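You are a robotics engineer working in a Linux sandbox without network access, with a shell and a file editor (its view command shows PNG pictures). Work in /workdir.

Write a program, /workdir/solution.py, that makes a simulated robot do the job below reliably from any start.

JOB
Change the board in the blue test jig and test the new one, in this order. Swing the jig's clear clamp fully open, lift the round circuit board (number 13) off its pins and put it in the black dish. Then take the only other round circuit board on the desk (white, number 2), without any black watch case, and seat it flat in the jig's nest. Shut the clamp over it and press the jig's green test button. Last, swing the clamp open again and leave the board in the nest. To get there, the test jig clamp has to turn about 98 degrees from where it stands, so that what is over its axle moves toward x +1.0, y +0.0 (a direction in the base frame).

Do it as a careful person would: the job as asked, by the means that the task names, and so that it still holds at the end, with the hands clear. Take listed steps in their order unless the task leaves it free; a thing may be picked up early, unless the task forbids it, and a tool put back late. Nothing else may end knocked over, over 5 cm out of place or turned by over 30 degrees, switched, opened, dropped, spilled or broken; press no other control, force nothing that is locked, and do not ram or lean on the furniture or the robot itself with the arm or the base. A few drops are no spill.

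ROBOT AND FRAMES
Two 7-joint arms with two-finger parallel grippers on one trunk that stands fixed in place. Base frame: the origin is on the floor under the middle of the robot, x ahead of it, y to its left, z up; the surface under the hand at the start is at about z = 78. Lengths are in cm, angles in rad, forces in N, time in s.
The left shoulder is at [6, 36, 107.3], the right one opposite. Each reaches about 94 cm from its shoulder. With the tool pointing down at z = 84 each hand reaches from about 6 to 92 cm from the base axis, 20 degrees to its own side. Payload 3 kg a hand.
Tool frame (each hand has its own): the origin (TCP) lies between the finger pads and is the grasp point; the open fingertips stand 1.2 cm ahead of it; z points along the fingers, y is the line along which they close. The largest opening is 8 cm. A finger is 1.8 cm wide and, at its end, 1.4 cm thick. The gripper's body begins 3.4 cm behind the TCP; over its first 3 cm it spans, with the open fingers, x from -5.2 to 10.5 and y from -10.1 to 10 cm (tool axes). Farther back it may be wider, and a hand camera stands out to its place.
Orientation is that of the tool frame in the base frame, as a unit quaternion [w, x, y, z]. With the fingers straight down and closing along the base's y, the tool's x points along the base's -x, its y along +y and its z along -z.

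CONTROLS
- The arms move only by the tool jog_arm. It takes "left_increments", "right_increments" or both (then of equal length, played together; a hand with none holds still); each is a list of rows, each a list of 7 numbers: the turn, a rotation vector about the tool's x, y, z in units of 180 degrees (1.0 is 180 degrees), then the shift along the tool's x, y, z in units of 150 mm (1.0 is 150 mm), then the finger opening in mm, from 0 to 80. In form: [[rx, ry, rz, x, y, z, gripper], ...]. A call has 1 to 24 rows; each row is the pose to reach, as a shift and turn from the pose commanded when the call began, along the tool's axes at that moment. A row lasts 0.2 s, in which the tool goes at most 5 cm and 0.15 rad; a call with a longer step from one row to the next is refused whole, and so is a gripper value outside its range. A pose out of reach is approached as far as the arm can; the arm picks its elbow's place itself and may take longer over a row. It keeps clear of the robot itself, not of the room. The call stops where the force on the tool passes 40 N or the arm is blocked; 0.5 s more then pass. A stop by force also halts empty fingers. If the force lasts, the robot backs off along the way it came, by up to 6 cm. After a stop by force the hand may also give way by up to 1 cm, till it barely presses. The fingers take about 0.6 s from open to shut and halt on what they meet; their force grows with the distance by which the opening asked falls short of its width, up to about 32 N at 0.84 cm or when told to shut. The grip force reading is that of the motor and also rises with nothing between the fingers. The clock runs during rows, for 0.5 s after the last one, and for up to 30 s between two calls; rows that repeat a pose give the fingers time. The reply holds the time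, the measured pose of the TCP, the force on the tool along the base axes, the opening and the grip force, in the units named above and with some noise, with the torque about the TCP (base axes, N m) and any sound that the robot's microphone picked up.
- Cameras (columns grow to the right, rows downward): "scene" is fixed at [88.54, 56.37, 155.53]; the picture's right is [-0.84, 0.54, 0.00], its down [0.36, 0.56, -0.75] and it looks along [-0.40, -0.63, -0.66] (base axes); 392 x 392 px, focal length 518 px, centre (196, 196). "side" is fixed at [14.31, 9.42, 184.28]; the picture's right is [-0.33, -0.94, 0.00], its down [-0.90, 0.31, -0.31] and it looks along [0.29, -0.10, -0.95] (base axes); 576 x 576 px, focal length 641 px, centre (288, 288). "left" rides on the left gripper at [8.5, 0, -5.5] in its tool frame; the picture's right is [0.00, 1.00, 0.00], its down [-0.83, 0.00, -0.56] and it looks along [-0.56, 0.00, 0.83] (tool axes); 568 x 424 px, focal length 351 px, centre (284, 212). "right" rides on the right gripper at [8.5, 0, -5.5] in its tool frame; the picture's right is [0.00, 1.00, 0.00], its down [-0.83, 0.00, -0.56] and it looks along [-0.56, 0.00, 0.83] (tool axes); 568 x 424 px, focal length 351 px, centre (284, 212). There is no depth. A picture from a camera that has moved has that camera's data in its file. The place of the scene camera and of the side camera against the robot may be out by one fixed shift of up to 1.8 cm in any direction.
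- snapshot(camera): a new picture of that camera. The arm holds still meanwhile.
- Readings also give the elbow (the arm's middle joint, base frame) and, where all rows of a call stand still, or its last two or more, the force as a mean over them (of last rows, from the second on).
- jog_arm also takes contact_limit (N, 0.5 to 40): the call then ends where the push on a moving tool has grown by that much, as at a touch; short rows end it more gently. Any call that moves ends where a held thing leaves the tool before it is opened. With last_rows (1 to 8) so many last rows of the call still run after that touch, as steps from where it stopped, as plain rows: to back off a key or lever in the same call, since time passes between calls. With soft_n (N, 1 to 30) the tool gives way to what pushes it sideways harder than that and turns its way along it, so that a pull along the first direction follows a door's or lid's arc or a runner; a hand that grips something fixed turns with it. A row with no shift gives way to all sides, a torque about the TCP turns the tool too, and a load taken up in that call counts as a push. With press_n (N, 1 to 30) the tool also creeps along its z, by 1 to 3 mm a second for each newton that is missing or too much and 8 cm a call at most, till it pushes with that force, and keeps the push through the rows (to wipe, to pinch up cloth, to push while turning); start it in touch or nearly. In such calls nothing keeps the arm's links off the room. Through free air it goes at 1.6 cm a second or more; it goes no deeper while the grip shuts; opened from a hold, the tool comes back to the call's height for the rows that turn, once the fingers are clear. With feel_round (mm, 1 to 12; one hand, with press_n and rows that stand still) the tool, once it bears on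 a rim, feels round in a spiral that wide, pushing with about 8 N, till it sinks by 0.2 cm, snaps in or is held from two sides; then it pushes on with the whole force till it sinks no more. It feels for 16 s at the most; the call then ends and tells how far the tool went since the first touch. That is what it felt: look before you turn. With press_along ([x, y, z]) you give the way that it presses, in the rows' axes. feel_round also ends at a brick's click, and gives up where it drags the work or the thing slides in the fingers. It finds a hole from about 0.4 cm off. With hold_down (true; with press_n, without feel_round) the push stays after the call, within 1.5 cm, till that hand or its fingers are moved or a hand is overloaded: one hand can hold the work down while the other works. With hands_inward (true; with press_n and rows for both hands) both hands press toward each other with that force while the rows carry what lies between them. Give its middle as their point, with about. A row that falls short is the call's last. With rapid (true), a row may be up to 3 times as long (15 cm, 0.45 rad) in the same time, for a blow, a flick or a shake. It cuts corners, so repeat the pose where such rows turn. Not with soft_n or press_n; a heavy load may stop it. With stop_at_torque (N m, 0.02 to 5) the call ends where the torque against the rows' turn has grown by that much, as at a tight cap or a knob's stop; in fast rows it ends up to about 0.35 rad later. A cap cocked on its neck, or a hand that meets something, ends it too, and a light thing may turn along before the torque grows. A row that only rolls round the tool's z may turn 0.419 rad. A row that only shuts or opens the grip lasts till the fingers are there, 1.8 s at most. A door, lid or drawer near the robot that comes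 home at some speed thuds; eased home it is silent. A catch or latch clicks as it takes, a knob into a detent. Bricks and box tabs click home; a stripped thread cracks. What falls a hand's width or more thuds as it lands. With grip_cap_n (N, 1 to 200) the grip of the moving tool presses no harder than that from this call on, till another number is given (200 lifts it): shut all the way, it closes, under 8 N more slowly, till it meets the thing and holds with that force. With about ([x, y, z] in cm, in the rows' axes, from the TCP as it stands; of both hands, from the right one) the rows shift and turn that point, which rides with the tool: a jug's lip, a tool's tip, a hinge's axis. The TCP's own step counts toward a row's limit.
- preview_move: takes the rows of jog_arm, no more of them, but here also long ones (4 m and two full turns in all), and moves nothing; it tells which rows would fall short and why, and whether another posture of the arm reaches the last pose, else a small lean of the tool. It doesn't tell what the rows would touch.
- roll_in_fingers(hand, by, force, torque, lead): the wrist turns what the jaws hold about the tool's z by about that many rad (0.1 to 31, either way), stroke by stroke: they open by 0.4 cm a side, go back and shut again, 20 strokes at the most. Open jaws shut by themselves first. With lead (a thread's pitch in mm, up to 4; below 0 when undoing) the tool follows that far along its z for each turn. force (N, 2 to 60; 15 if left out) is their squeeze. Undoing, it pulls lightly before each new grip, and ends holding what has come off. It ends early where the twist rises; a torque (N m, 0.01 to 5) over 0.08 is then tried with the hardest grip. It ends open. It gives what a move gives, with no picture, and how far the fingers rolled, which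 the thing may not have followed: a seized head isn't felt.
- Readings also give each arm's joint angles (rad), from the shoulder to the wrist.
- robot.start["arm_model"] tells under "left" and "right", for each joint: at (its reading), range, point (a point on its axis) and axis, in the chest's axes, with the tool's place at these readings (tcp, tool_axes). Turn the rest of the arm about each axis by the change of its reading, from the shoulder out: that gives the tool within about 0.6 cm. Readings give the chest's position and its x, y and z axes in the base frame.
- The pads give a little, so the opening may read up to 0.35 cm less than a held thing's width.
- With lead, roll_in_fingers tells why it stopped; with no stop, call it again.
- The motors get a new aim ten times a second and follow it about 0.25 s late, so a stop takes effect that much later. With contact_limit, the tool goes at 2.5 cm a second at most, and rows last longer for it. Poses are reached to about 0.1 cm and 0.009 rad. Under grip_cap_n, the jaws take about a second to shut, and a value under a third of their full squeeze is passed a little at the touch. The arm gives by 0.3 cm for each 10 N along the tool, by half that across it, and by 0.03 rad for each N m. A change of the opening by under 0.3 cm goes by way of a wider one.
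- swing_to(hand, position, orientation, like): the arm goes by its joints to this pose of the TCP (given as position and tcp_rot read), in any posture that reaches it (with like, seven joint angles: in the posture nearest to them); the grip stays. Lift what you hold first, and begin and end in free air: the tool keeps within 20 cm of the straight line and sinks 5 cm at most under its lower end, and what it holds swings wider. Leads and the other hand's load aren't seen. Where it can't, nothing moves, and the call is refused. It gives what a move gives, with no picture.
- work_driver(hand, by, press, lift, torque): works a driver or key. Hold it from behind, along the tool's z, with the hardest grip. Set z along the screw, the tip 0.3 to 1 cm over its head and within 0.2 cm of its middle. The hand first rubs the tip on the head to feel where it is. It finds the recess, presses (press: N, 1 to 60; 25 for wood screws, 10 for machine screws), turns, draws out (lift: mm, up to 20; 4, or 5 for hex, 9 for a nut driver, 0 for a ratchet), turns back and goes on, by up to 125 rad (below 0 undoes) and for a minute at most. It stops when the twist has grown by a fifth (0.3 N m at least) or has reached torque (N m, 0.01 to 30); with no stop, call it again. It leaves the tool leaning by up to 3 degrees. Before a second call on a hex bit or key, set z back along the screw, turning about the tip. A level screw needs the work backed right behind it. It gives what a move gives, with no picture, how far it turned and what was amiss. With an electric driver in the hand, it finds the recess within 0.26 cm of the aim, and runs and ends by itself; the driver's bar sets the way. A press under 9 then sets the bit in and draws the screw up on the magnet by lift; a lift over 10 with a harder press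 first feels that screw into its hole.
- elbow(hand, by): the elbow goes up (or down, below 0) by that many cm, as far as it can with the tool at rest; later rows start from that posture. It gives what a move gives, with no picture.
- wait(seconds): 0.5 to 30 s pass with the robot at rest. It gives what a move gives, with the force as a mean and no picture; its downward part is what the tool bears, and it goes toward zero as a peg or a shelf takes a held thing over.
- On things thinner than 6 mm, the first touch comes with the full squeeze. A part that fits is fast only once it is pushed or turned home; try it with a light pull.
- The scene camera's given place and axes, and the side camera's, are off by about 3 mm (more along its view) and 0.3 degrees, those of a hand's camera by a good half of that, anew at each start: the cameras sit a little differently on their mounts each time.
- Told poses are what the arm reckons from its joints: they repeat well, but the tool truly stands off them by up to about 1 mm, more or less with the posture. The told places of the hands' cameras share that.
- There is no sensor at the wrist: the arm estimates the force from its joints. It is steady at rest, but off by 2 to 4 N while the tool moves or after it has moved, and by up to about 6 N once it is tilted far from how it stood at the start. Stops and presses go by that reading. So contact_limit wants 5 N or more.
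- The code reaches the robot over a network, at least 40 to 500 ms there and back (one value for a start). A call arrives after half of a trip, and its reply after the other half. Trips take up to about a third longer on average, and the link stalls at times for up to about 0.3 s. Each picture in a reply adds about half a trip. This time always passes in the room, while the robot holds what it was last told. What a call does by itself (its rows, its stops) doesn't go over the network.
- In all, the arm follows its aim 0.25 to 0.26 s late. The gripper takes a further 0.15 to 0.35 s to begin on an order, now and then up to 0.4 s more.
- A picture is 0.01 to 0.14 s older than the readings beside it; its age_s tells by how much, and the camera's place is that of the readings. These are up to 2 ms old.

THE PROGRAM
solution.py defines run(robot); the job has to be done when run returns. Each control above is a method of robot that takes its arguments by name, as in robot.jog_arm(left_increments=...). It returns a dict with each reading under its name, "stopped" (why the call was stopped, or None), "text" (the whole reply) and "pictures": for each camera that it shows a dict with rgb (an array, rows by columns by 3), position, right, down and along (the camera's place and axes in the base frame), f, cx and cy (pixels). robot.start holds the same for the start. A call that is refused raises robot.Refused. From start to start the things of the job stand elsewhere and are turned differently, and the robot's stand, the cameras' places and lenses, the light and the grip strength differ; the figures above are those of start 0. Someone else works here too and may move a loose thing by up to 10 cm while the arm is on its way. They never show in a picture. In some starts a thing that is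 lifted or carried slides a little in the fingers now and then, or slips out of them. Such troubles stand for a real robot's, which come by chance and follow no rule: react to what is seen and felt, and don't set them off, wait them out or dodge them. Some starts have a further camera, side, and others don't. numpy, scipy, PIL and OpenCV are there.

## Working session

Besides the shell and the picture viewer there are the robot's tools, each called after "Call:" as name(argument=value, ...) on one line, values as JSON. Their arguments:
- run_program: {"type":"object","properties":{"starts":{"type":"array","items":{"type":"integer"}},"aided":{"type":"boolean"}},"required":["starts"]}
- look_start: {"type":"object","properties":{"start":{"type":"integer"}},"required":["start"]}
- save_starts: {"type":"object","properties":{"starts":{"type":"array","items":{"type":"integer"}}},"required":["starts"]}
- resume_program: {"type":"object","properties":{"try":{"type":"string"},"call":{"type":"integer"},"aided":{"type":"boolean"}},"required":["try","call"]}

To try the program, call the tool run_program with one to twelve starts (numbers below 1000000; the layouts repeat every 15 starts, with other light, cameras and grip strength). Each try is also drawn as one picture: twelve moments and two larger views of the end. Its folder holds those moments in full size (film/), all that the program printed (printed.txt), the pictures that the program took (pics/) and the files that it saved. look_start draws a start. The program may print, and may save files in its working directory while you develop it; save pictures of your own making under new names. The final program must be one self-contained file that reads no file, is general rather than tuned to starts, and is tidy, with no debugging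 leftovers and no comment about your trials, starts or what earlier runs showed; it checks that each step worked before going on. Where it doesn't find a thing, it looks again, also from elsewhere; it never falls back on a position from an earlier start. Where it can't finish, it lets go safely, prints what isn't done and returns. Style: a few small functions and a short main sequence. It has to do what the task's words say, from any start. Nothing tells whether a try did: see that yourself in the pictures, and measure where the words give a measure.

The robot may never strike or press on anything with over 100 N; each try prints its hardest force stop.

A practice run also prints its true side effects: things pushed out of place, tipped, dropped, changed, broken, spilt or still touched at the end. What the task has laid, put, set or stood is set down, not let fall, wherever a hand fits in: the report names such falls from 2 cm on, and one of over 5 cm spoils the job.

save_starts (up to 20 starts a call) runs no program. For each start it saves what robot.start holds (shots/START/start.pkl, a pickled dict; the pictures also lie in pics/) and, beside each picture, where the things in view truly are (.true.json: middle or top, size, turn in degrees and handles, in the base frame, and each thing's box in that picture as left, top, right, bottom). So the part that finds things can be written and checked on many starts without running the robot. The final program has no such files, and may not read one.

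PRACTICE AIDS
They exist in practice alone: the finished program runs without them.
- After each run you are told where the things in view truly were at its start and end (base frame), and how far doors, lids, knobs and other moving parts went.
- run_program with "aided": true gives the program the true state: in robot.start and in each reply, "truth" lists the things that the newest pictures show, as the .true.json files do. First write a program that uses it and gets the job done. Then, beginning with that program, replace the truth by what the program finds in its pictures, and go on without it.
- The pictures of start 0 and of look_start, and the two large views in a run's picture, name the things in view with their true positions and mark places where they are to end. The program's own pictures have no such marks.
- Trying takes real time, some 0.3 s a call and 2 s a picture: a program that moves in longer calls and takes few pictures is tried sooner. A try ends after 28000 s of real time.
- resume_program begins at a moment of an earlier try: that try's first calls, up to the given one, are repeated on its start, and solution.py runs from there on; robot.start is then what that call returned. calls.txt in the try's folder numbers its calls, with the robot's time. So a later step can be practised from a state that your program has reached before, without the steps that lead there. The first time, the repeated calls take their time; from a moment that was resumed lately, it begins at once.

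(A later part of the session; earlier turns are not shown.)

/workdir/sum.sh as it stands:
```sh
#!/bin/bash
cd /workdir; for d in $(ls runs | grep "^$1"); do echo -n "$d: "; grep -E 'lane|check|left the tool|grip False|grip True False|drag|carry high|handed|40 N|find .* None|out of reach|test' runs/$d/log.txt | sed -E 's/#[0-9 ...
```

Call:
run_program(starts=[37,38,39,40,41,42,43,44], aided=true)

```text
start 37: the program ran to its end; ended at 307 s after 138 calls; force stops 0; side effects: none; picture: runs/044_start37/film.png
truly, at the start (base frame, cm): test jig clamp middle [66.7, 11.5, 83.7], turned to 0.0 degrees (shut 0.0, open 100.0); circuit board middle [66.7, 11.5, 82.5], turned -90.0 degrees; parts dish middle [42.0, 19.2, 79.2], turned 65.0 degrees; circuit board middle [74.6, -20.7, 79.5], turned -90.0 degrees; test jig nest top [66.7, 11.5, 82.0], turned -90.0 degrees; test jig test button middle [58.4, 8.5, 82.1], slid to -0.0 (shut 0.0, open 0.2); test jig erase button middle [58.4, 4.1, 82.1], slid to -0.0 (shut 0.0, open 0.2); wristwatch middle [67.1, -20.2, 80.2], turned -90.0 degrees; first part of the stud strap middle [68.2, -16.7, 79.6], turned to -0.3 degrees (shut -40.0, open 40.0); test jig power switch middle [54.5, 7.9, 82.7], slid to 1.2 (shut 0.0, open 1.2); charger power switch middle [53.7, 39.9, 81.7], slid to 0.0 (shut 0.0, open 1.2); second part of the stud strap middle [70.2, -15.5, 79.1], turned to -0.1 degrees (shut -40.0, open 40.0); first part of the holed strap middle [69.4, -22.8, 79.6], turned to 0.3 degrees (shut -40.0, open 40.0); charger middle [56.5, 31.5, 79.7], turned -90.0 degrees; build list middle [56.0, -30.7, 78.0], its own corners [[51.8, -19.5, 78.0], [48.9, -40.3, 78.0], [60.3, -41.9, 78.0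], [63.2, -21.1, 78.0]], 100% lying open; third part of the stud strap middle [72.5, -15.5, 78.9], turned to 0.1 degrees (shut -40.0, open 40.0)
truly, at the end (base frame, cm): test jig clamp middle [71.0, 11.7, 87.1], turned to 100.0 degrees (shut 0.0, open 100.0); circuit board middle [42.2, 19.3, 78.8], turned -89.0 degrees; parts dish middle [42.0, 19.2, 79.2], turned 65.0 degrees; circuit board middle [66.6, 11.7, 82.5], turned -39.0 degrees; test jig nest top [66.6, 11.7, 82.0], turned -89.0 degrees; test jig test button middle [58.4, 8.6, 82.1], slid to -0.0 (shut 0.0, open 0.2); charger power switch middle [53.7, 39.9, 81.7], slid to 0.0 (shut 0.0, open 1.2); charger middle [56.5, 31.5, 79.7], turned -90.0 degrees; build list middle [56.0, -30.7, 78.0], its own corners [[51.8, -19.5, 78.0], [48.9, -40.3, 78.0], [60.3, -41.9, 78.0], [63.2, -21.1, 78.0]], 100% lying open; top gift box lid middle [73.2, -49.5, 94.5], turned to -0.0 degrees (shut 0.0, open 150.0); top gift box middle [73.4, -49.6, 91.8], turned -96.0 degrees; twin-tip probe middle [68.0, 34.9, 78.6], turned -90.0 degrees; test jig flash button middle [58.3, 13.0, 82.1], slid to -0.0 (shut 0.0, open 0.2); middle gift box middle [73.8, -49.1, 86.3], turned -94.0 degrees; wristwatch middle [67.1, -20.2, 80.2], turned -90.0 degrees; bottom gift box lid middle [73.1, -48.9, 83.4], turned to -0.0 degrees (shut 0.0, open 150.0)
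truly, parts that move: test jig clamp turns from 0 (shut) to 100 (open) degrees: 0 at the start, 0 to 100 on the way, 100 at the end; test jig test button slides from 0 (shut) to 2 (open) mm: -0 at the start, -0 to 1.9 on the way, -0 at the end; test jig erase button slides from 0 (shut) to 2 (open) mm: -0 at the start, -0 to -0 on the way, -0 at the end; first part of the stud strap turns from -40 (shut) to 40 (open) degrees: -0.3 at the start, -0.3 to -0.3 on the way, -0.3 at the end; test jig power switch slides from 0 (shut) to 12 (open) mm: 12 at the start, 12 to 12 on the way, 12 at the end; charger power switch slides from 0 (shut) to 12 (open) mm: 0 at the start, 0 to 0 on the way, 0 at the end; second part of the stud strap turns from -40 (shut) to 40 (open) degrees: -0.1 at the start, -0.1 to -0.1 on the way, -0.1 at the end; first part of the holed strap turns from -40 (shut) to 40 (open) degrees: 0.3 at the start, 0.3 to 0.3 on the way, 0.3 at the end

start 38: the program ran to its end; ended at 289 s after 144 calls; force stops 0; side effects: none; picture: runs/044_start38/film.png
truly, at the start (base frame, cm): test jig clamp middle [66.7, 11.5, 83.7], turned to 0.0 degrees (shut 0.0, open 100.0); circuit board middle [66.7, 11.5, 82.5], turned -90.0 degrees; parts dish middle [35.8, -7.3, 79.2], turned 108.0 degrees; circuit board middle [74.6, -20.7, 79.5], turned -90.0 degrees; test jig nest top [66.7, 11.5, 82.0], turned -90.0 degrees; test jig test button middle [58.4, 8.5, 82.1], slid to -0.0 (shut 0.0, open 0.2); wristwatch middle [67.1, -20.2, 80.2], turned -90.0 degrees; first part of the holed strap middle [69.4, -22.8, 79.6], turned to 0.3 degrees (shut -40.0, open 40.0); first part of the stud strap middle [68.2, -16.7, 79.6], turned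 to -0.3 degrees (shut -40.0, open 40.0); second part of the holed strap middle [71.4, -21.8, 79.2], turned to 0.4 degrees (shut -40.0, open 40.0); second part of the stud strap middle [70.2, -15.5, 79.1], turned to -0.1 degrees (shut -40.0, open 40.0); third part of the holed strap middle [72.6, -19.7, 79.0], turned to 0.1 degrees (shut -40.0, open 40.0); last part of the holed strap middle [73.1, -17.1, 79.0], turned to -0.0 degrees (shut -40.0, open 40.0); third part of the stud strap middle [72.5, -15.5, 78.9], turned to 0.1 degrees (shut -40.0, open 40.0); watch case middle [74.3, -24.9, 78.6], turned 32.0 degrees; build list middle [56.0, -30.7, 78.0], its own corners [[51.8, -19.5, 78.0], [48.9, -40.3, 78.0], [60.3, -41.9, 78.0], [63.2, -21.1, 78.0]], 100% lying open
truly, at the end (base frame, cm): test jig clamp middle [71.1, 11.8, 87.1], turned to 100.0 degrees (shut 0.0, open 100.0); circuit board middle [35.9, -7.3, 78.8], turned -90.0 degrees; parts dish middle [35.8, -7.3, 79.2], turned 108.0 degrees; circuit board middle [66.7, 11.7, 82.5], turned -39.0 degrees; test jig nest top [66.7, 11.7, 82.0], turned -89.0 degrees; test jig test button middle [58.5, 8.6, 82.1], slid to -0.0 (shut 0.0, open 0.2); charger middle [56.5, 31.5, 79.7], turned -90.0 degrees; build list middle [56.0, -30.7, 78.0], its own corners [[51.8, -19.5, 78.0], [48.9, -40.3, 78.0], [60.3, -41.9, 78.0], [63.2, -21.1, 78.0]], 100% lying open; top gift box lid middle [73.2, -49.5, 94.5], turned to -0.0 degrees (shut 0.0, open 150.0); top gift box middle [73.4, -49.6, 91.8], turned -96.0 degrees; middle gift box lid middle [73.6, -49.1, 89.0], turned to -0.0 degrees (shut 0.0, open 150.0); twin-tip probe middle [68.0, 34.9, 78.6], turned -90.0 degrees; test jig flash button middle [58.4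, 13.0, 82.1], slid to -0.0 (shut 0.0, open 0.2); middle gift box middle [73.8, -49.1, 86.3], turned -94.0 degrees; wristwatch middle [67.1, -20.2, 80.2], turned -90.0 degrees; bottom gift box lid middle [73.1, -48.9, 83.4], turned to -0.0 degrees (shut 0.0, open 150.0)
truly, parts that move: test jig clamp turns from 0 (shut) to 100 (open) degrees: 0 at the start, 0 to 100 on the way, 100 at the end; test jig test button slides from 0 (shut) to 2 (open) mm: -0 at the start, -0 to 2 on the way, -0 at the end; first part of the holed strap turns from -40 (shut) to 40 (open) degrees: 0.3 at the start, 0.3 to 0.6 on the way, 0.6 at the end; first part of the stud strap turns from -40 (shut) to 40 (open) degrees: -0.3 at the start, -0.3 to -0 on the way, -0 at the end; second part of the holed strap turns from -40 (shut) to 40 (open) degrees: 0.4 at the start, 0.4 to 1.4 on the way, 1.4 at the end; second part of the stud strap turns from -40 (shut) to 40 (open) degrees: -0.1 at the start, -0.1 to -0.1 on the way, -0.1 at the end; third part of the holed strap turns from -40 (shut) to 40 (open) degrees: 0.1 at the start, -0.7 to 0.1 on the way, -0.7 at the end; last part of the holed strap turns from -40 (shut) to 40 (open) degrees: -0 at the start, -0 to 0.1 on the way, 0.1 at the end

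start 39: the program ran to its end; ended at 284 s after 140 calls; force stops 0; side effects: none; picture: runs/044_start39/film.png
truly, at the start (base frame, cm): test jig clamp middle [71.7, 16.5, 83.7], turned to 0.0 degrees (shut 0.0, open 100.0); circuit board middle [71.7, 16.5, 82.5], turned -90.0 degrees; parts dish middle [34.0, 7.3, 79.2], turned -147.0 degrees; circuit board middle [79.6, -15.7, 79.5], turned -90.0 degrees; test jig nest top [71.7, 16.5, 82.0], turned -90.0 degrees; test jig test button middle [63.4, 13.5, 82.1], slid to -0.0 (shut 0.0, open 0.2); wristwatch middle [72.1, -15.2, 80.2], turned -90.0 degrees; charger power switch middle [58.7, 44.9, 81.7], slid to 0.0 (shut 0.0, open 1.2); first part of the stud strap middle [73.2, -11.7, 79.6], turned to -0.3 degrees (shut -40.0, open 40.0); first part of the holed strap middle [74.4, -17.8, 79.6], turned to 0.3 degrees (shut -40.0, open 40.0); second part of the holed strap middle [76.4, -16.8, 79.2], turned to 0.4 degrees (shut -40.0, open 40.0); charger middle [61.5, 36.5, 79.7], turned -90.0 degrees; build list middle [61.0, -25.7, 78.0], its own corners [[56.8, -14.5, 78.0], [53.9, -35.3, 78.0], [65.3, -36.9, 78.0], [68.2, -16.1, 78.0]], 100% lying open; second part of the stud strap middle [75.2, -10.5, 79.1], turned to -0.1 degrees (shut -40.0, open 40.0); lamp head middle [92.3, -31.3, 115.4], turned to -0.0 degrees (shut 0.0, open 80.0); third part of the holed strap middle [77.6, -14.7, 79.0], turned to 0.1 degrees (shut -40.0, open 40.0)
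truly, at the end (base frame, cm): test jig clamp middle [76.1, 16.7, 87.1], turned to 100.0 degrees (shut 0.0, open 100.0); circuit board middle [34.1, 7.2, 78.8], turned -88.0 degrees; parts dish middle [34.0, 7.3, 79.2], turned -147.0 degrees; circuit board middle [71.7, 16.6, 82.5], turned -40.0 degrees; test jig nest top [71.7, 16.6, 82.0], turned -89.0 degrees; test jig test button middle [63.4, 13.6, 82.1], slid to -0.0 (shut 0.0, open 0.2); charger middle [61.5, 36.5, 79.7], turned -90.0 degrees; build list middle [61.0, -25.7, 78.0], its own corners [[56.8, -14.5, 78.0], [53.9, -35.3, 78.0], [65.3, -36.9, 78.0], [68.2, -16.1, 78.0]], 100% lying open; top gift box lid middle [78.2, -44.5, 94.5], turned to -0.0 degrees (shut 0.0, open 150.0); test jig flash button middle [63.4, 18.0, 82.1], slid to -0.0 (shut 0.0, open 0.2); test jig power switch middle [59.5, 12.9, 82.7], slid to 1.2 (shut 0.0, open 1.2); top gift box middle [78.4, -44.6, 91.8], turned -96.0 degrees; middle gift box lid middle [78.6, -44.1, 89.0], turned to -0.0 degrees (shut 0.0, open 150.0); twin-tip probe middle [73.0, 39.9, 78.6], turned -90.0 degrees; antistatic brush middle [61.9, -57.5, 78.6], turned 0.0 degrees; middle gift box middle [78.8, -44.1, 86.3], turned -94.0 degrees
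truly, parts that move: test jig clamp turns from 0 (shut) to 100 (open) degrees: 0 at the start, 0 to 100 on the way, 100 at the end; test jig test button slides from 0 (shut) to 2 (open) mm: -0 at the start, -0 to 2 on the way, -0 at the end; charger power switch slides from 0 (shut) to 12 (open) mm: 0 at the start, 0 to 0 on the way, 0 at the end; first part of the stud strap turns from -40 (shut) to 40 (open) degrees: -0.3 at the start, -0.3 to -0.3 on the way, -0.3 at the end; first part of the holed strap turns from -40 (shut) to 40 (open) degrees: 0.3 at the start, 0.3 to 0.3 on the way, 0.3 at the end; second part of the holed strap turns from -40 (shut) to 40 (open) degrees: 0.4 at the start, 0.4 to 0.4 on the way, 0.4 at the end; second part of the stud strap turns from -40 (shut) to 40 (open) degrees: -0.1 at the start, -0.1 to -0.1 on the way, -0.1 at the end; lamp head turns from 0 (shut) to 80 (open) degrees: -0 at the start, -0 to -0 on the way, -0 at the end

start 40: the program ran to its end; ended at 297 s after 139 calls; force stops 1, the hardest at 40 N; side effects: none; picture: runs/044_start40/film.png
truly, at the start (base frame, cm): test jig clamp middle [66.7, 16.5, 83.7], turned to 0.0 degrees (shut 0.0, open 100.0); circuit board middle [66.7, 16.5, 82.5], turned -90.0 degrees; parts dish middle [35.0, 28.1, 79.2], turned 123.0 degrees; circuit board middle [74.6, -15.7, 79.5], turned -90.0 degrees; test jig nest top [66.7, 16.5, 82.0], turned -90.0 degrees; test jig test button middle [58.4, 13.5, 82.1], slid to -0.0 (shut 0.0, open 0.2); charger power switch middle [53.7, 44.9, 81.7], slid to 0.0 (shut 0.0, open 1.2); wristwatch middle [67.1, -15.2, 80.2], turned -90.0 degrees; charger middle [56.5, 36.5, 79.7], turned -90.0 degrees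; first part of the stud strap middle [68.2, -11.6, 79.6], turned to -0.3 degrees (shut -40.0, open 40.0); first part of the holed strap middle [69.4, -17.7, 79.6], turned to 0.3 degrees (shut -40.0, open 40.0); second part of the holed strap middle [71.4, -16.7, 79.2], turned to 0.4 degrees (shut -40.0, open 40.0); second part of the stud strap middle [70.2, -10.5, 79.1], turned to -0.1 degrees (shut -40.0, open 40.0); build list middle [56.0, -25.7, 78.0], its own corners [[51.8, -14.5, 78.0], [48.9, -35.3, 78.0], [60.3, -36.9, 78.0], [63.2, -16.1, 78.0]], 100% lying open; twin-tip probe middle [68.0, 39.9, 78.6], turned -90.0 degrees; third part of the holed strap middle [72.6, -14.6, 79.0], turned to 0.1 degrees (shut -40.0, open 40.0)
truly, at the end (base frame, cm): test jig clamp middle [71.1, 16.5, 87.1], turned to 100.0 degrees (shut 0.0, open 100.0); circuit board middle [35.1, 28.1, 78.8], turned -89.0 degrees; parts dish middle [35.1, 28.1, 79.2], turned 123.0 degrees; circuit board middle [66.8, 16.5, 82.5], turned -44.0 degrees; test jig nest top [66.8, 16.5, 82.0], turned -90.0 degrees; test jig test button middle [58.4, 13.6, 82.1], slid to -0.0 (shut 0.0, open 0.2); charger middle [56.5, 36.5, 79.7], turned -90.0 degrees; top gift box lid middle [73.2, -44.5, 94.5], turned to -0.0 degrees (shut 0.0, open 150.0); top gift box middle [73.5, -44.6, 91.8], turned -96.0 degrees; build list middle [56.0, -25.7, 78.0], its own corners [[51.8, -14.5, 78.0], [48.9, -35.3, 78.0], [60.3, -36.9, 78.0], [63.2, -16.1, 78.0]], 100% lying open; test jig flash button middle [58.5, 18.0, 82.1], slid to -0.0 (shut 0.0, open 0.2); middle gift box lid middle [73.6, -44.1, 89.0], turned to -0.0 degrees (shut 0.0, open 150.0); test jig power switch middle [54.5, 13.0, 82.7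], slid to 1.2 (shut 0.0, open 1.2); middle gift box middle [73.9, -44.1, 86.3], turned -94.0 degrees; twin-tip probe middle [68.0, 39.9, 78.6], turned -90.0 degrees; bottom gift box lid middle [73.1, -43.9, 83.4], turned to -0.0 degrees (shut 0.0, open 150.0)
truly, parts that move: test jig clamp turns from 0 (shut) to 100 (open) degrees: 0 at the start, 0 to 100 on the way, 100 at the end; test jig test button slides from 0 (shut) to 2 (open) mm: -0 at the start, -0 to 2 on the way, -0 at the end; charger power switch slides from 0 (shut) to 12 (open) mm: 0 at the start, 0 to 0 on the way, 0 at the end; first part of the stud strap turns from -40 (shut) to 40 (open) degrees: -0.3 at the start, -0.3 to -0.3 on the way, -0.3 at the end; first part of the holed strap turns from -40 (shut) to 40 (open) degrees: 0.3 at the start, 0.3 to 0.3 on the way, 0.3 at the end; second part of the holed strap turns from -40 (shut) to 40 (open) degrees: 0.4 at the start, 0.4 to 0.4 on the way, 0.4 at the end; second part of the stud strap turns from -40 (shut) to 40 (open) degrees: -0.1 at the start, -0.1 to -0.1 on the way, -0.1 at the end; third part of the holed strap turns from -40 (shut) to 40 (open) degrees: 0.1 at the start, 0.1 to 0.1 on the way, 0.1 at the end

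start 41: the program ran to its end; ended at 335 s after 152 calls; force stops 0; side effects: none; picture: runs/044_start41/film.png
truly, at the start (base frame, cm): test jig clamp middle [66.7, 16.5, 83.7], turned to 0.0 degrees (shut 0.0, open 100.0); circuit board middle [66.7, 16.5, 82.5], turned -90.0 degrees; parts dish middle [36.8, -5.6, 79.2], turned -107.0 degrees; circuit board middle [74.6, -15.7, 79.5], turned -90.0 degrees; test jig nest top [66.7, 16.5, 82.0], turned -90.0 degrees; test jig test button middle [58.4, 13.5, 82.1], slid to -0.0 (shut 0.0, open 0.2); wristwatch middle [67.1, -15.2, 80.2], turned -90.0 degrees; first part of the stud strap middle [68.2, -11.7, 79.6], turned to -0.3 degrees (shut -40.0, open 40.0); first part of the holed strap middle [69.4, -17.8, 79.6], turned to 0.3 degrees (shut -40.0, open 40.0); test jig flash button middle [58.4, 17.9, 82.1], slid to -0.0 (shut 0.0, open 0.2); build list middle [56.0, -25.7, 78.0], its own corners [[51.8, -14.5, 78.0], [48.9, -35.3, 78.0], [60.3, -36.9, 78.0], [63.2, -16.1, 78.0]], 100% lying open; second part of the holed strap middle [71.4, -16.8, 79.2], turned to 0.4 degrees (shut -40.0, open 40.0); second part of the stud strap middle [70.2, -10.5, 79.1], turned to -0.1 degrees (shut -40.0, open 40.0); charger middle [56.5, 36.5, 79.7], turned -90.0 degrees; test jig power switch middle [54.5, 12.9, 82.7], slid to 1.2 (shut 0.0, open 1.2); third part of the holed strap middle [72.6, -14.7, 79.0], turned to 0.1 degrees (shut -40.0, open 40.0)
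truly, at the end (base frame, cm): test jig clamp middle [70.9, 16.8, 87.1], turned to 100.0 degrees (shut 0.0, open 100.0); circuit board middle [36.9, -5.5, 78.8], turned -90.0 degrees; parts dish middle [36.8, -5.6, 79.2], turned -107.0 degrees; circuit board middle [66.6, 16.8, 82.5], turned -40.0 degrees; test jig nest top [66.6, 16.7, 82.0], turned -89.0 degrees; test jig test button middle [58.4, 13.5, 82.1], slid to -0.0 (shut 0.0, open 0.2); charger power switch middle [53.7, 44.9, 81.7], slid to 0.0 (shut 0.0, open 1.2); charger middle [56.5, 36.5, 79.7], turned -90.0 degrees; top gift box lid middle [73.2, -44.5, 94.5], turned to -0.0 degrees (shut 0.0, open 150.0); top gift box middle [73.4, -44.6, 91.8], turned -96.0 degrees; build list middle [56.0, -25.7, 78.0], its own corners [[51.8, -14.5, 78.0], [48.9, -35.3, 78.0], [60.3, -36.9, 78.0], [63.2, -16.1, 78.0]], 100% lying open; test jig flash button middle [58.3, 17.9, 82.1], slid to -0.0 (shut 0.0, open 0.2); middle gift box lid middle [73.6, -44.1, 89.0], turned to -0.0 degrees (shut 0.0, open 150.0); test jig power switch middle [54.5, 12.9, 82.7], slid to 1.2 (shut 0.0, open 1.2); middle gift box middle [73.8, -44.1, 86.3], turned -94.0 degrees; twin-tip probe middle [68.0, 39.9, 78.6], turned -90.0 degrees
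truly, parts that move: test jig clamp turns from 0 (shut) to 100 (open) degrees: 0 at the start, 0 to 100 on the way, 100 at the end; test jig test button slides from 0 (shut) to 2 (open) mm: -0 at the start, -0 to 2 on the way, -0 at the end; first part of the stud strap turns from -40 (shut) to 40 (open) degrees: -0.3 at the start, -0.3 to -0.3 on the way, -0.3 at the end; first part of the holed strap turns from -40 (shut) to 40 (open) degrees: 0.3 at the start, 0.3 to 0.3 on the way, 0.3 at the end; test jig flash button slides from 0 (shut) to 2 (open) mm: -0 at the start, -0 to -0 on the way, -0 at the end; second part of the holed strap turns from -40 (shut) to 40 (open) degrees: 0.4 at the start, 0.4 to 0.4 on the way, 0.4 at the end; second part of the stud strap turns from -40 (shut) to 40 (open) degrees: -0.1 at the start, -0.1 to -0.1 on the way, -0.1 at the end; test jig power switch slides from 0 (shut) to 12 (open) mm: 12 at the start, 12 to 12 on the way, 12 at the end

start 42: the program ran to its end; ended at 365 s after 170 calls; force stops 0; side effects: none; picture: runs/044_start42/film.png
truly, at the start (base frame, cm): test jig clamp middle [66.7, 16.5, 83.7], turned to 0.0 degrees (shut 0.0, open 100.0); circuit board middle [66.7, 16.5, 82.5], turned -90.0 degrees; parts dish middle [31.6, -4.8, 79.2], turned -26.0 degrees; circuit board middle [74.6, -15.7, 79.5], turned -90.0 degrees; test jig nest top [66.7, 16.5, 82.0], turned -90.0 degrees; test jig test button middle [58.4, 13.5, 82.1], slid to -0.0 (shut 0.0, open 0.2); wristwatch middle [67.1, -15.2, 80.2], turned -90.0 degrees; first part of the stud strap middle [68.2, -11.6, 79.6], turned to -0.3 degrees (shut -40.0, open 40.0); second part of the stud strap middle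 [70.2, -10.5, 79.1], turned to -0.1 degrees (shut -40.0, open 40.0); first part of the holed strap middle [69.4, -17.7, 79.6], turned to 0.3 degrees (shut -40.0, open 40.0); third part of the stud strap middle [72.5, -10.5, 78.9], turned to 0.1 degrees (shut -40.0, open 40.0); second part of the holed strap middle [71.4, -16.7, 79.2], turned to 0.4 degrees (shut -40.0, open 40.0); last part of the holed strap middle [73.1, -12.0, 79.0], turned to -0.0 degrees (shut -40.0, open 40.0); third part of the holed strap middle [72.6, -14.6, 79.0], turned to 0.1 degrees (shut -40.0, open 40.0); test jig flash button middle [58.4, 17.9, 82.1], slid to -0.0 (shut 0.0, open 0.2); charger middle [56.5, 36.5, 79.7], turned -90.0 degrees
truly, at the end (base frame, cm): test jig clamp middle [71.1, 16.5, 87.1], turned to 100.0 degrees (shut 0.0, open 100.0); circuit board middle [31.8, -4.7, 78.8], turned -89.0 degrees; parts dish middle [31.6, -4.8, 79.2], turned -26.0 degrees; circuit board middle [66.8, 16.5, 82.5], turned -42.0 degrees; test jig nest top [66.8, 16.5, 82.0], turned -90.0 degrees; test jig test button middle [58.5, 13.5, 82.1], slid to -0.0 (shut 0.0, open 0.2); charger power switch middle [53.7, 44.9, 81.7], slid to 0.0 (shut 0.0, open 1.2); charger middle [56.5, 36.5, 79.7], turned -90.0 degrees; top gift box lid middle [73.2, -44.5, 94.5], turned to -0.0 degrees (shut 0.0, open 150.0); top gift box middle [73.5, -44.6, 91.8], turned -96.0 degrees; build list middle [56.0, -25.7, 78.0], its own corners [[51.8, -14.5, 78.0], [48.9, -35.3, 78.0], [60.3, -36.9, 78.0], [63.2, -16.1, 78.0]], 100% lying open; test jig flash button middle [58.5, 17.9, 82.1], slid to -0.0 (shut 0.0, open 0.2); middle gift box lid middle [73.6, -44.1, 89.0], turned to -0.0 degrees (shut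 0.0, open 150.0); test jig power switch middle [54.6, 12.9, 82.7], slid to 1.2 (shut 0.0, open 1.2); middle gift box middle [73.9, -44.1, 86.3], turned -94.0 degrees; twin-tip probe middle [68.0, 39.9, 78.6], turned -90.0 degrees
truly, parts that move: test jig clamp turns from 0 (shut) to 100 (open) degrees: 0 at the start, 0 to 100 on the way, 100 at the end; test jig test button slides from 0 (shut) to 2 (open) mm: -0 at the start, -0 to 2 on the way, -0 at the end; first part of the stud strap turns from -40 (shut) to 40 (open) degrees: -0.3 at the start, -0.3 to -0.3 on the way, -0.3 at the end; second part of the stud strap turns from -40 (shut) to 40 (open) degrees: -0.1 at the start, -0.1 to -0.1 on the way, -0.1 at the end; first part of the holed strap turns from -40 (shut) to 40 (open) degrees: 0.3 at the start, 0.3 to 0.9 on the way, 0.9 at the end; third part of the stud strap turns from -40 (shut) to 40 (open) degrees: 0.1 at the start, 0.1 to 0.1 on the way, 0.1 at the end; second part of the holed strap turns from -40 (shut) to 40 (open) degrees: 0.4 at the start, 0.4 to 0.9 on the way, 0.9 at the end; last part of the holed strap turns from -40 (shut) to 40 (open) degrees: -0 at the start, -0 to -0 on the way, 0 at the end

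start 43: the program ran to its end; ended at 335 s after 159 calls; force stops 0; side effects: none; picture: runs/044_start43/film.png
truly, at the start (base frame, cm): test jig clamp middle [66.7, 11.5, 83.7], turned to 0.0 degrees (shut 0.0, open 100.0); circuit board middle [66.7, 11.5, 82.5], turned -90.0 degrees; parts dish middle [36.5, -1.1, 79.2], turned -23.0 degrees; circuit board middle [74.6, -20.7, 79.5], turned -90.0 degrees; test jig nest top [66.7, 11.5, 82.0], turned -90.0 degrees; test jig test button middle [58.4, 8.5, 82.1], slid to -0.0 (shut 0.0, open 0.2); wristwatch middle [67.1, -20.2, 80.2], turned -90.0 degrees; first part of the stud strap middle [68.2, -16.7, 79.6], turned to -0.3 degrees (shut -40.0, open 40.0); first part of the holed strap middle [69.4, -22.8, 79.6], turned to 0.3 degrees (shut -40.0, open 40.0); second part of the stud strap middle [70.2, -15.5, 79.1], turned to -0.1 degrees (shut -40.0, open 40.0); second part of the holed strap middle [71.4, -21.8, 79.2], turned to 0.4 degrees (shut -40.0, open 40.0); third part of the stud strap middle [72.5, -15.5, 78.9], turned to 0.1 degrees (shut -40.0, open 40.0); third part of the holed strap middle [72.6, -19.7, 79.0], turned to 0.1 degrees (shut -40.0, open 40.0); last part of the holed strap middle [73.1, -17.1, 79.0], turned to -0.0 degrees (shut -40.0, open 40.0); last part of the stud strap middle [74.7, -16.1, 78.9], turned to 0.0 degrees (shut -40.0, open 40.0); watch case middle [75.2, -20.8, 78.6], turned 6.0 degrees
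truly, at the end (base frame, cm): test jig clamp middle [71.1, 11.5, 87.1], turned to 100.0 degrees (shut 0.0, open 100.0); circuit board middle [36.7, -1.1, 78.8], turned -91.0 degrees; parts dish middle [36.5, -1.1, 79.2], turned -23.0 degrees; circuit board middle [66.8, 11.5, 82.5], turned -41.0 degrees; test jig nest top [66.8, 11.5, 82.0], turned -90.0 degrees; test jig test button middle [58.5, 8.5, 82.1], slid to -0.0 (shut 0.0, open 0.2); charger power switch middle [53.7, 39.9, 81.7], slid to 0.0 (shut 0.0, open 1.2); charger middle [56.5, 31.5, 79.7], turned -90.0 degrees; build list middle [56.0, -30.7, 78.0], its own corners [[51.8, -19.5, 78.0], [48.9, -40.3, 78.0], [60.3, -41.9, 78.0], [63.2, -21.1, 78.0]], 100% lying open; top gift box lid middle [73.2, -49.5, 94.5], turned to -0.0 degrees (shut 0.0, open 150.0); top gift box middle [73.4, -49.6, 91.8], turned -96.0 degrees; middle gift box lid middle [73.6, -49.1, 89.0], turned to -0.0 degrees (shut 0.0, open 150.0); twin-tip probe middle [68.0, 34.9, 78.6], turned -90.0 degrees; test jig flash button middle [58.5, 12.9, 82.1], slid to -0.0 (shut 0.0, open 0.2); middle gift box middle [73.8, -49.1, 86.3], turned -94.0 degrees; wristwatch middle [67.1, -20.2, 80.2], turned -90.0 degrees
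truly, parts that move: test jig clamp turns from 0 (shut) to 100 (open) degrees: 0 at the start, 0 to 100 on the way, 100 at the end; test jig test button slides from 0 (shut) to 2 (open) mm: -0 at the start, -0 to 2 on the way, -0 at the end; first part of the stud strap turns from -40 (shut) to 40 (open) degrees: -0.3 at the start, -0.3 to -0.3 on the way, -0.3 at the end; first part of the holed strap turns from -40 (shut) to 40 (open) degrees: 0.3 at the start, 0.3 to 0.3 on the way, 0.3 at the end; second part of the stud strap turns from -40 (shut) to 40 (open) degrees: -0.1 at the start, -0.1 to -0.1 on the way, -0.1 at the end; second part of the holed strap turns from -40 (shut) to 40 (open) degrees: 0.4 at the start, 0.4 to 0.4 on the way, 0.4 at the end; third part of the stud strap turns from -40 (shut) to 40 (open) degrees: 0.1 at the start, 0.1 to 0.1 on the way, 0.1 at the end; third part of the holed strap turns from -40 (shut) to 40 (open) degrees: 0.1 at the start, 0.1 to 0.1 on the way, 0.1 at the end

start 44: the program ran to its end; ended at 356 s after 180 calls; force stops 0; side effects: none; picture: runs/044_start44/film.png
truly, at the start (base frame, cm): test jig clamp middle [66.7, 16.5, 83.7], turned to 0.0 degrees (shut 0.0, open 100.0); circuit board middle [66.7, 16.5, 82.5], turned -90.0 degrees; parts dish middle [41.4, 20.1, 79.2], turned 67.0 degrees; circuit board middle [74.6, -15.7, 79.5], turned -90.0 degrees; test jig nest top [66.7, 16.5, 82.0], turned -90.0 degrees; test jig test button middle [58.4, 13.5, 82.1], slid to -0.0 (shut 0.0, open 0.2); lamp head middle [87.3, -31.3, 115.4], turned to -0.0 degrees (shut 0.0, open 80.0); wristwatch middle [67.1, -15.2, 80.2], turned -90.0 degrees; first part of the stud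 strap middle [68.2, -11.7, 79.6], turned to -0.3 degrees (shut -40.0, open 40.0); first part of the holed strap middle [69.4, -17.8, 79.6], turned to 0.3 degrees (shut -40.0, open 40.0); second part of the stud strap middle [70.2, -10.5, 79.1], turned to -0.1 degrees (shut -40.0, open 40.0); test jig flash button middle [58.4, 17.9, 82.1], slid to -0.0 (shut 0.0, open 0.2); second part of the holed strap middle [71.4, -16.8, 79.2], turned to 0.4 degrees (shut -40.0, open 40.0); charger middle [56.5, 36.5, 79.7], turned -90.0 degrees; third part of the holed strap middle [72.6, -14.7, 79.0], turned to 0.1 degrees (shut -40.0, open 40.0); last part of the holed strap middle [73.1, -12.1, 79.0], turned to -0.0 degrees (shut -40.0, open 40.0)
truly, at the end (base frame, cm): test jig clamp middle [70.8, 16.4, 87.1], turned to 100.0 degrees (shut 0.0, open 100.0); circuit board middle [41.7, 19.9, 78.8], turned -89.0 degrees; parts dish middle [41.4, 20.1, 79.2], turned 67.0 degrees; circuit board middle [66.4, 16.4, 82.5], turned -41.0 degrees; test jig nest top [66.4, 16.4, 82.0], turned -90.0 degrees; test jig test button middle [58.1, 13.3, 82.1], slid to -0.0 (shut 0.0, open 0.2); charger power switch middle [53.7, 44.9, 81.7], slid to 0.0 (shut 0.0, open 1.2); charger middle [56.5, 36.5, 79.7], turned -90.0 degrees; top gift box lid middle [73.2, -44.5, 94.5], turned to -0.0 degrees (shut 0.0, open 150.0); top gift box middle [73.4, -44.6, 91.8], turned -96.0 degrees; build list middle [56.0, -25.7, 78.0], its own corners [[51.8, -14.5, 78.0], [48.9, -35.3, 78.0], [60.3, -36.9, 78.0], [63.2, -16.1, 78.0]], 100% lying open; test jig flash button middle [58.1, 17.7, 82.1], slid to -0.0 (shut 0.0, open 0.2); test jig power switch middle [54.2, 12.7, 82.7], slid to 1.2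 (shut 0.0, open 1.2); middle gift box middle [73.8, -44.1, 86.3], turned -94.0 degrees; twin-tip probe middle [68.0, 39.9, 78.6], turned -90.0 degrees; bottom gift box lid middle [73.1, -43.9, 83.4], turned to -0.0 degrees (shut 0.0, open 150.0)
truly, parts that move: test jig clamp turns from 0 (shut) to 100 (open) degrees: 0 at the start, 0 to 100 on the way, 100 at the end; test jig test button slides from 0 (shut) to 2 (open) mm: -0 at the start, -0 to 2 on the way, -0 at the end; lamp head turns from 0 (shut) to 80 (open) degrees: -0 at the start, -0 to -0 on the way, -0 at the end; first part of the stud strap turns from -40 (shut) to 40 (open) degrees: -0.3 at the start, -0.3 to -0.3 on the way, -0.3 at the end; first part of the holed strap turns from -40 (shut) to 40 (open) degrees: 0.3 at the start, 0.3 to 0.4 on the way, 0.4 at the end; second part of the stud strap turns from -40 (shut) to 40 (open) degrees: -0.1 at the start, -0.1 to -0.1 on the way, -0.1 at the end; test jig flash button slides from 0 (shut) to 2 (open) mm: -0 at the start, -0 to -0 on the way, -0 at the end; second part of the holed strap turns from -40 (shut) to 40 (open) degrees: 0.4 at the start, 0.4 to 0.5 on the way, 0.5 at the end
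```

```bash
cd /workdir && ./sum.sh 044 && grep -n '40 N' runs/044_start40/log.txt | cut -c1-400; wc -l src/*.py
```

```text
044_start37: lane 60|check LID|test READY|test TEST 2|
044_start38: lane 60|check LID|test READY|test TEST 2|
044_start39: lane 60|check LID|test READY|test TEST 2|
044_start40: lane 60|check LID|test READY|test TEST 2|
044_start41: no-new|lane 60|check LID|test READY|test TEST 2|
044_start42: no-new|no-new|no-new|lane 75|check LID|test READY|test TEST 2|
044_start43: no-new|no-new|lane 60|check LID|test READY|test TEST 2|
044_start44: no-new|no-new|lane 60|check NO|check LID|test READY|test TEST 2|
  136 src/a_base.py
   32 src/b_vision.py
  297 src/c_things.py
  246 src/d_hand.py
  105 src/e_find.py
  264 src/f_job.py
   45 src/z_dev.py
 1125 total
```

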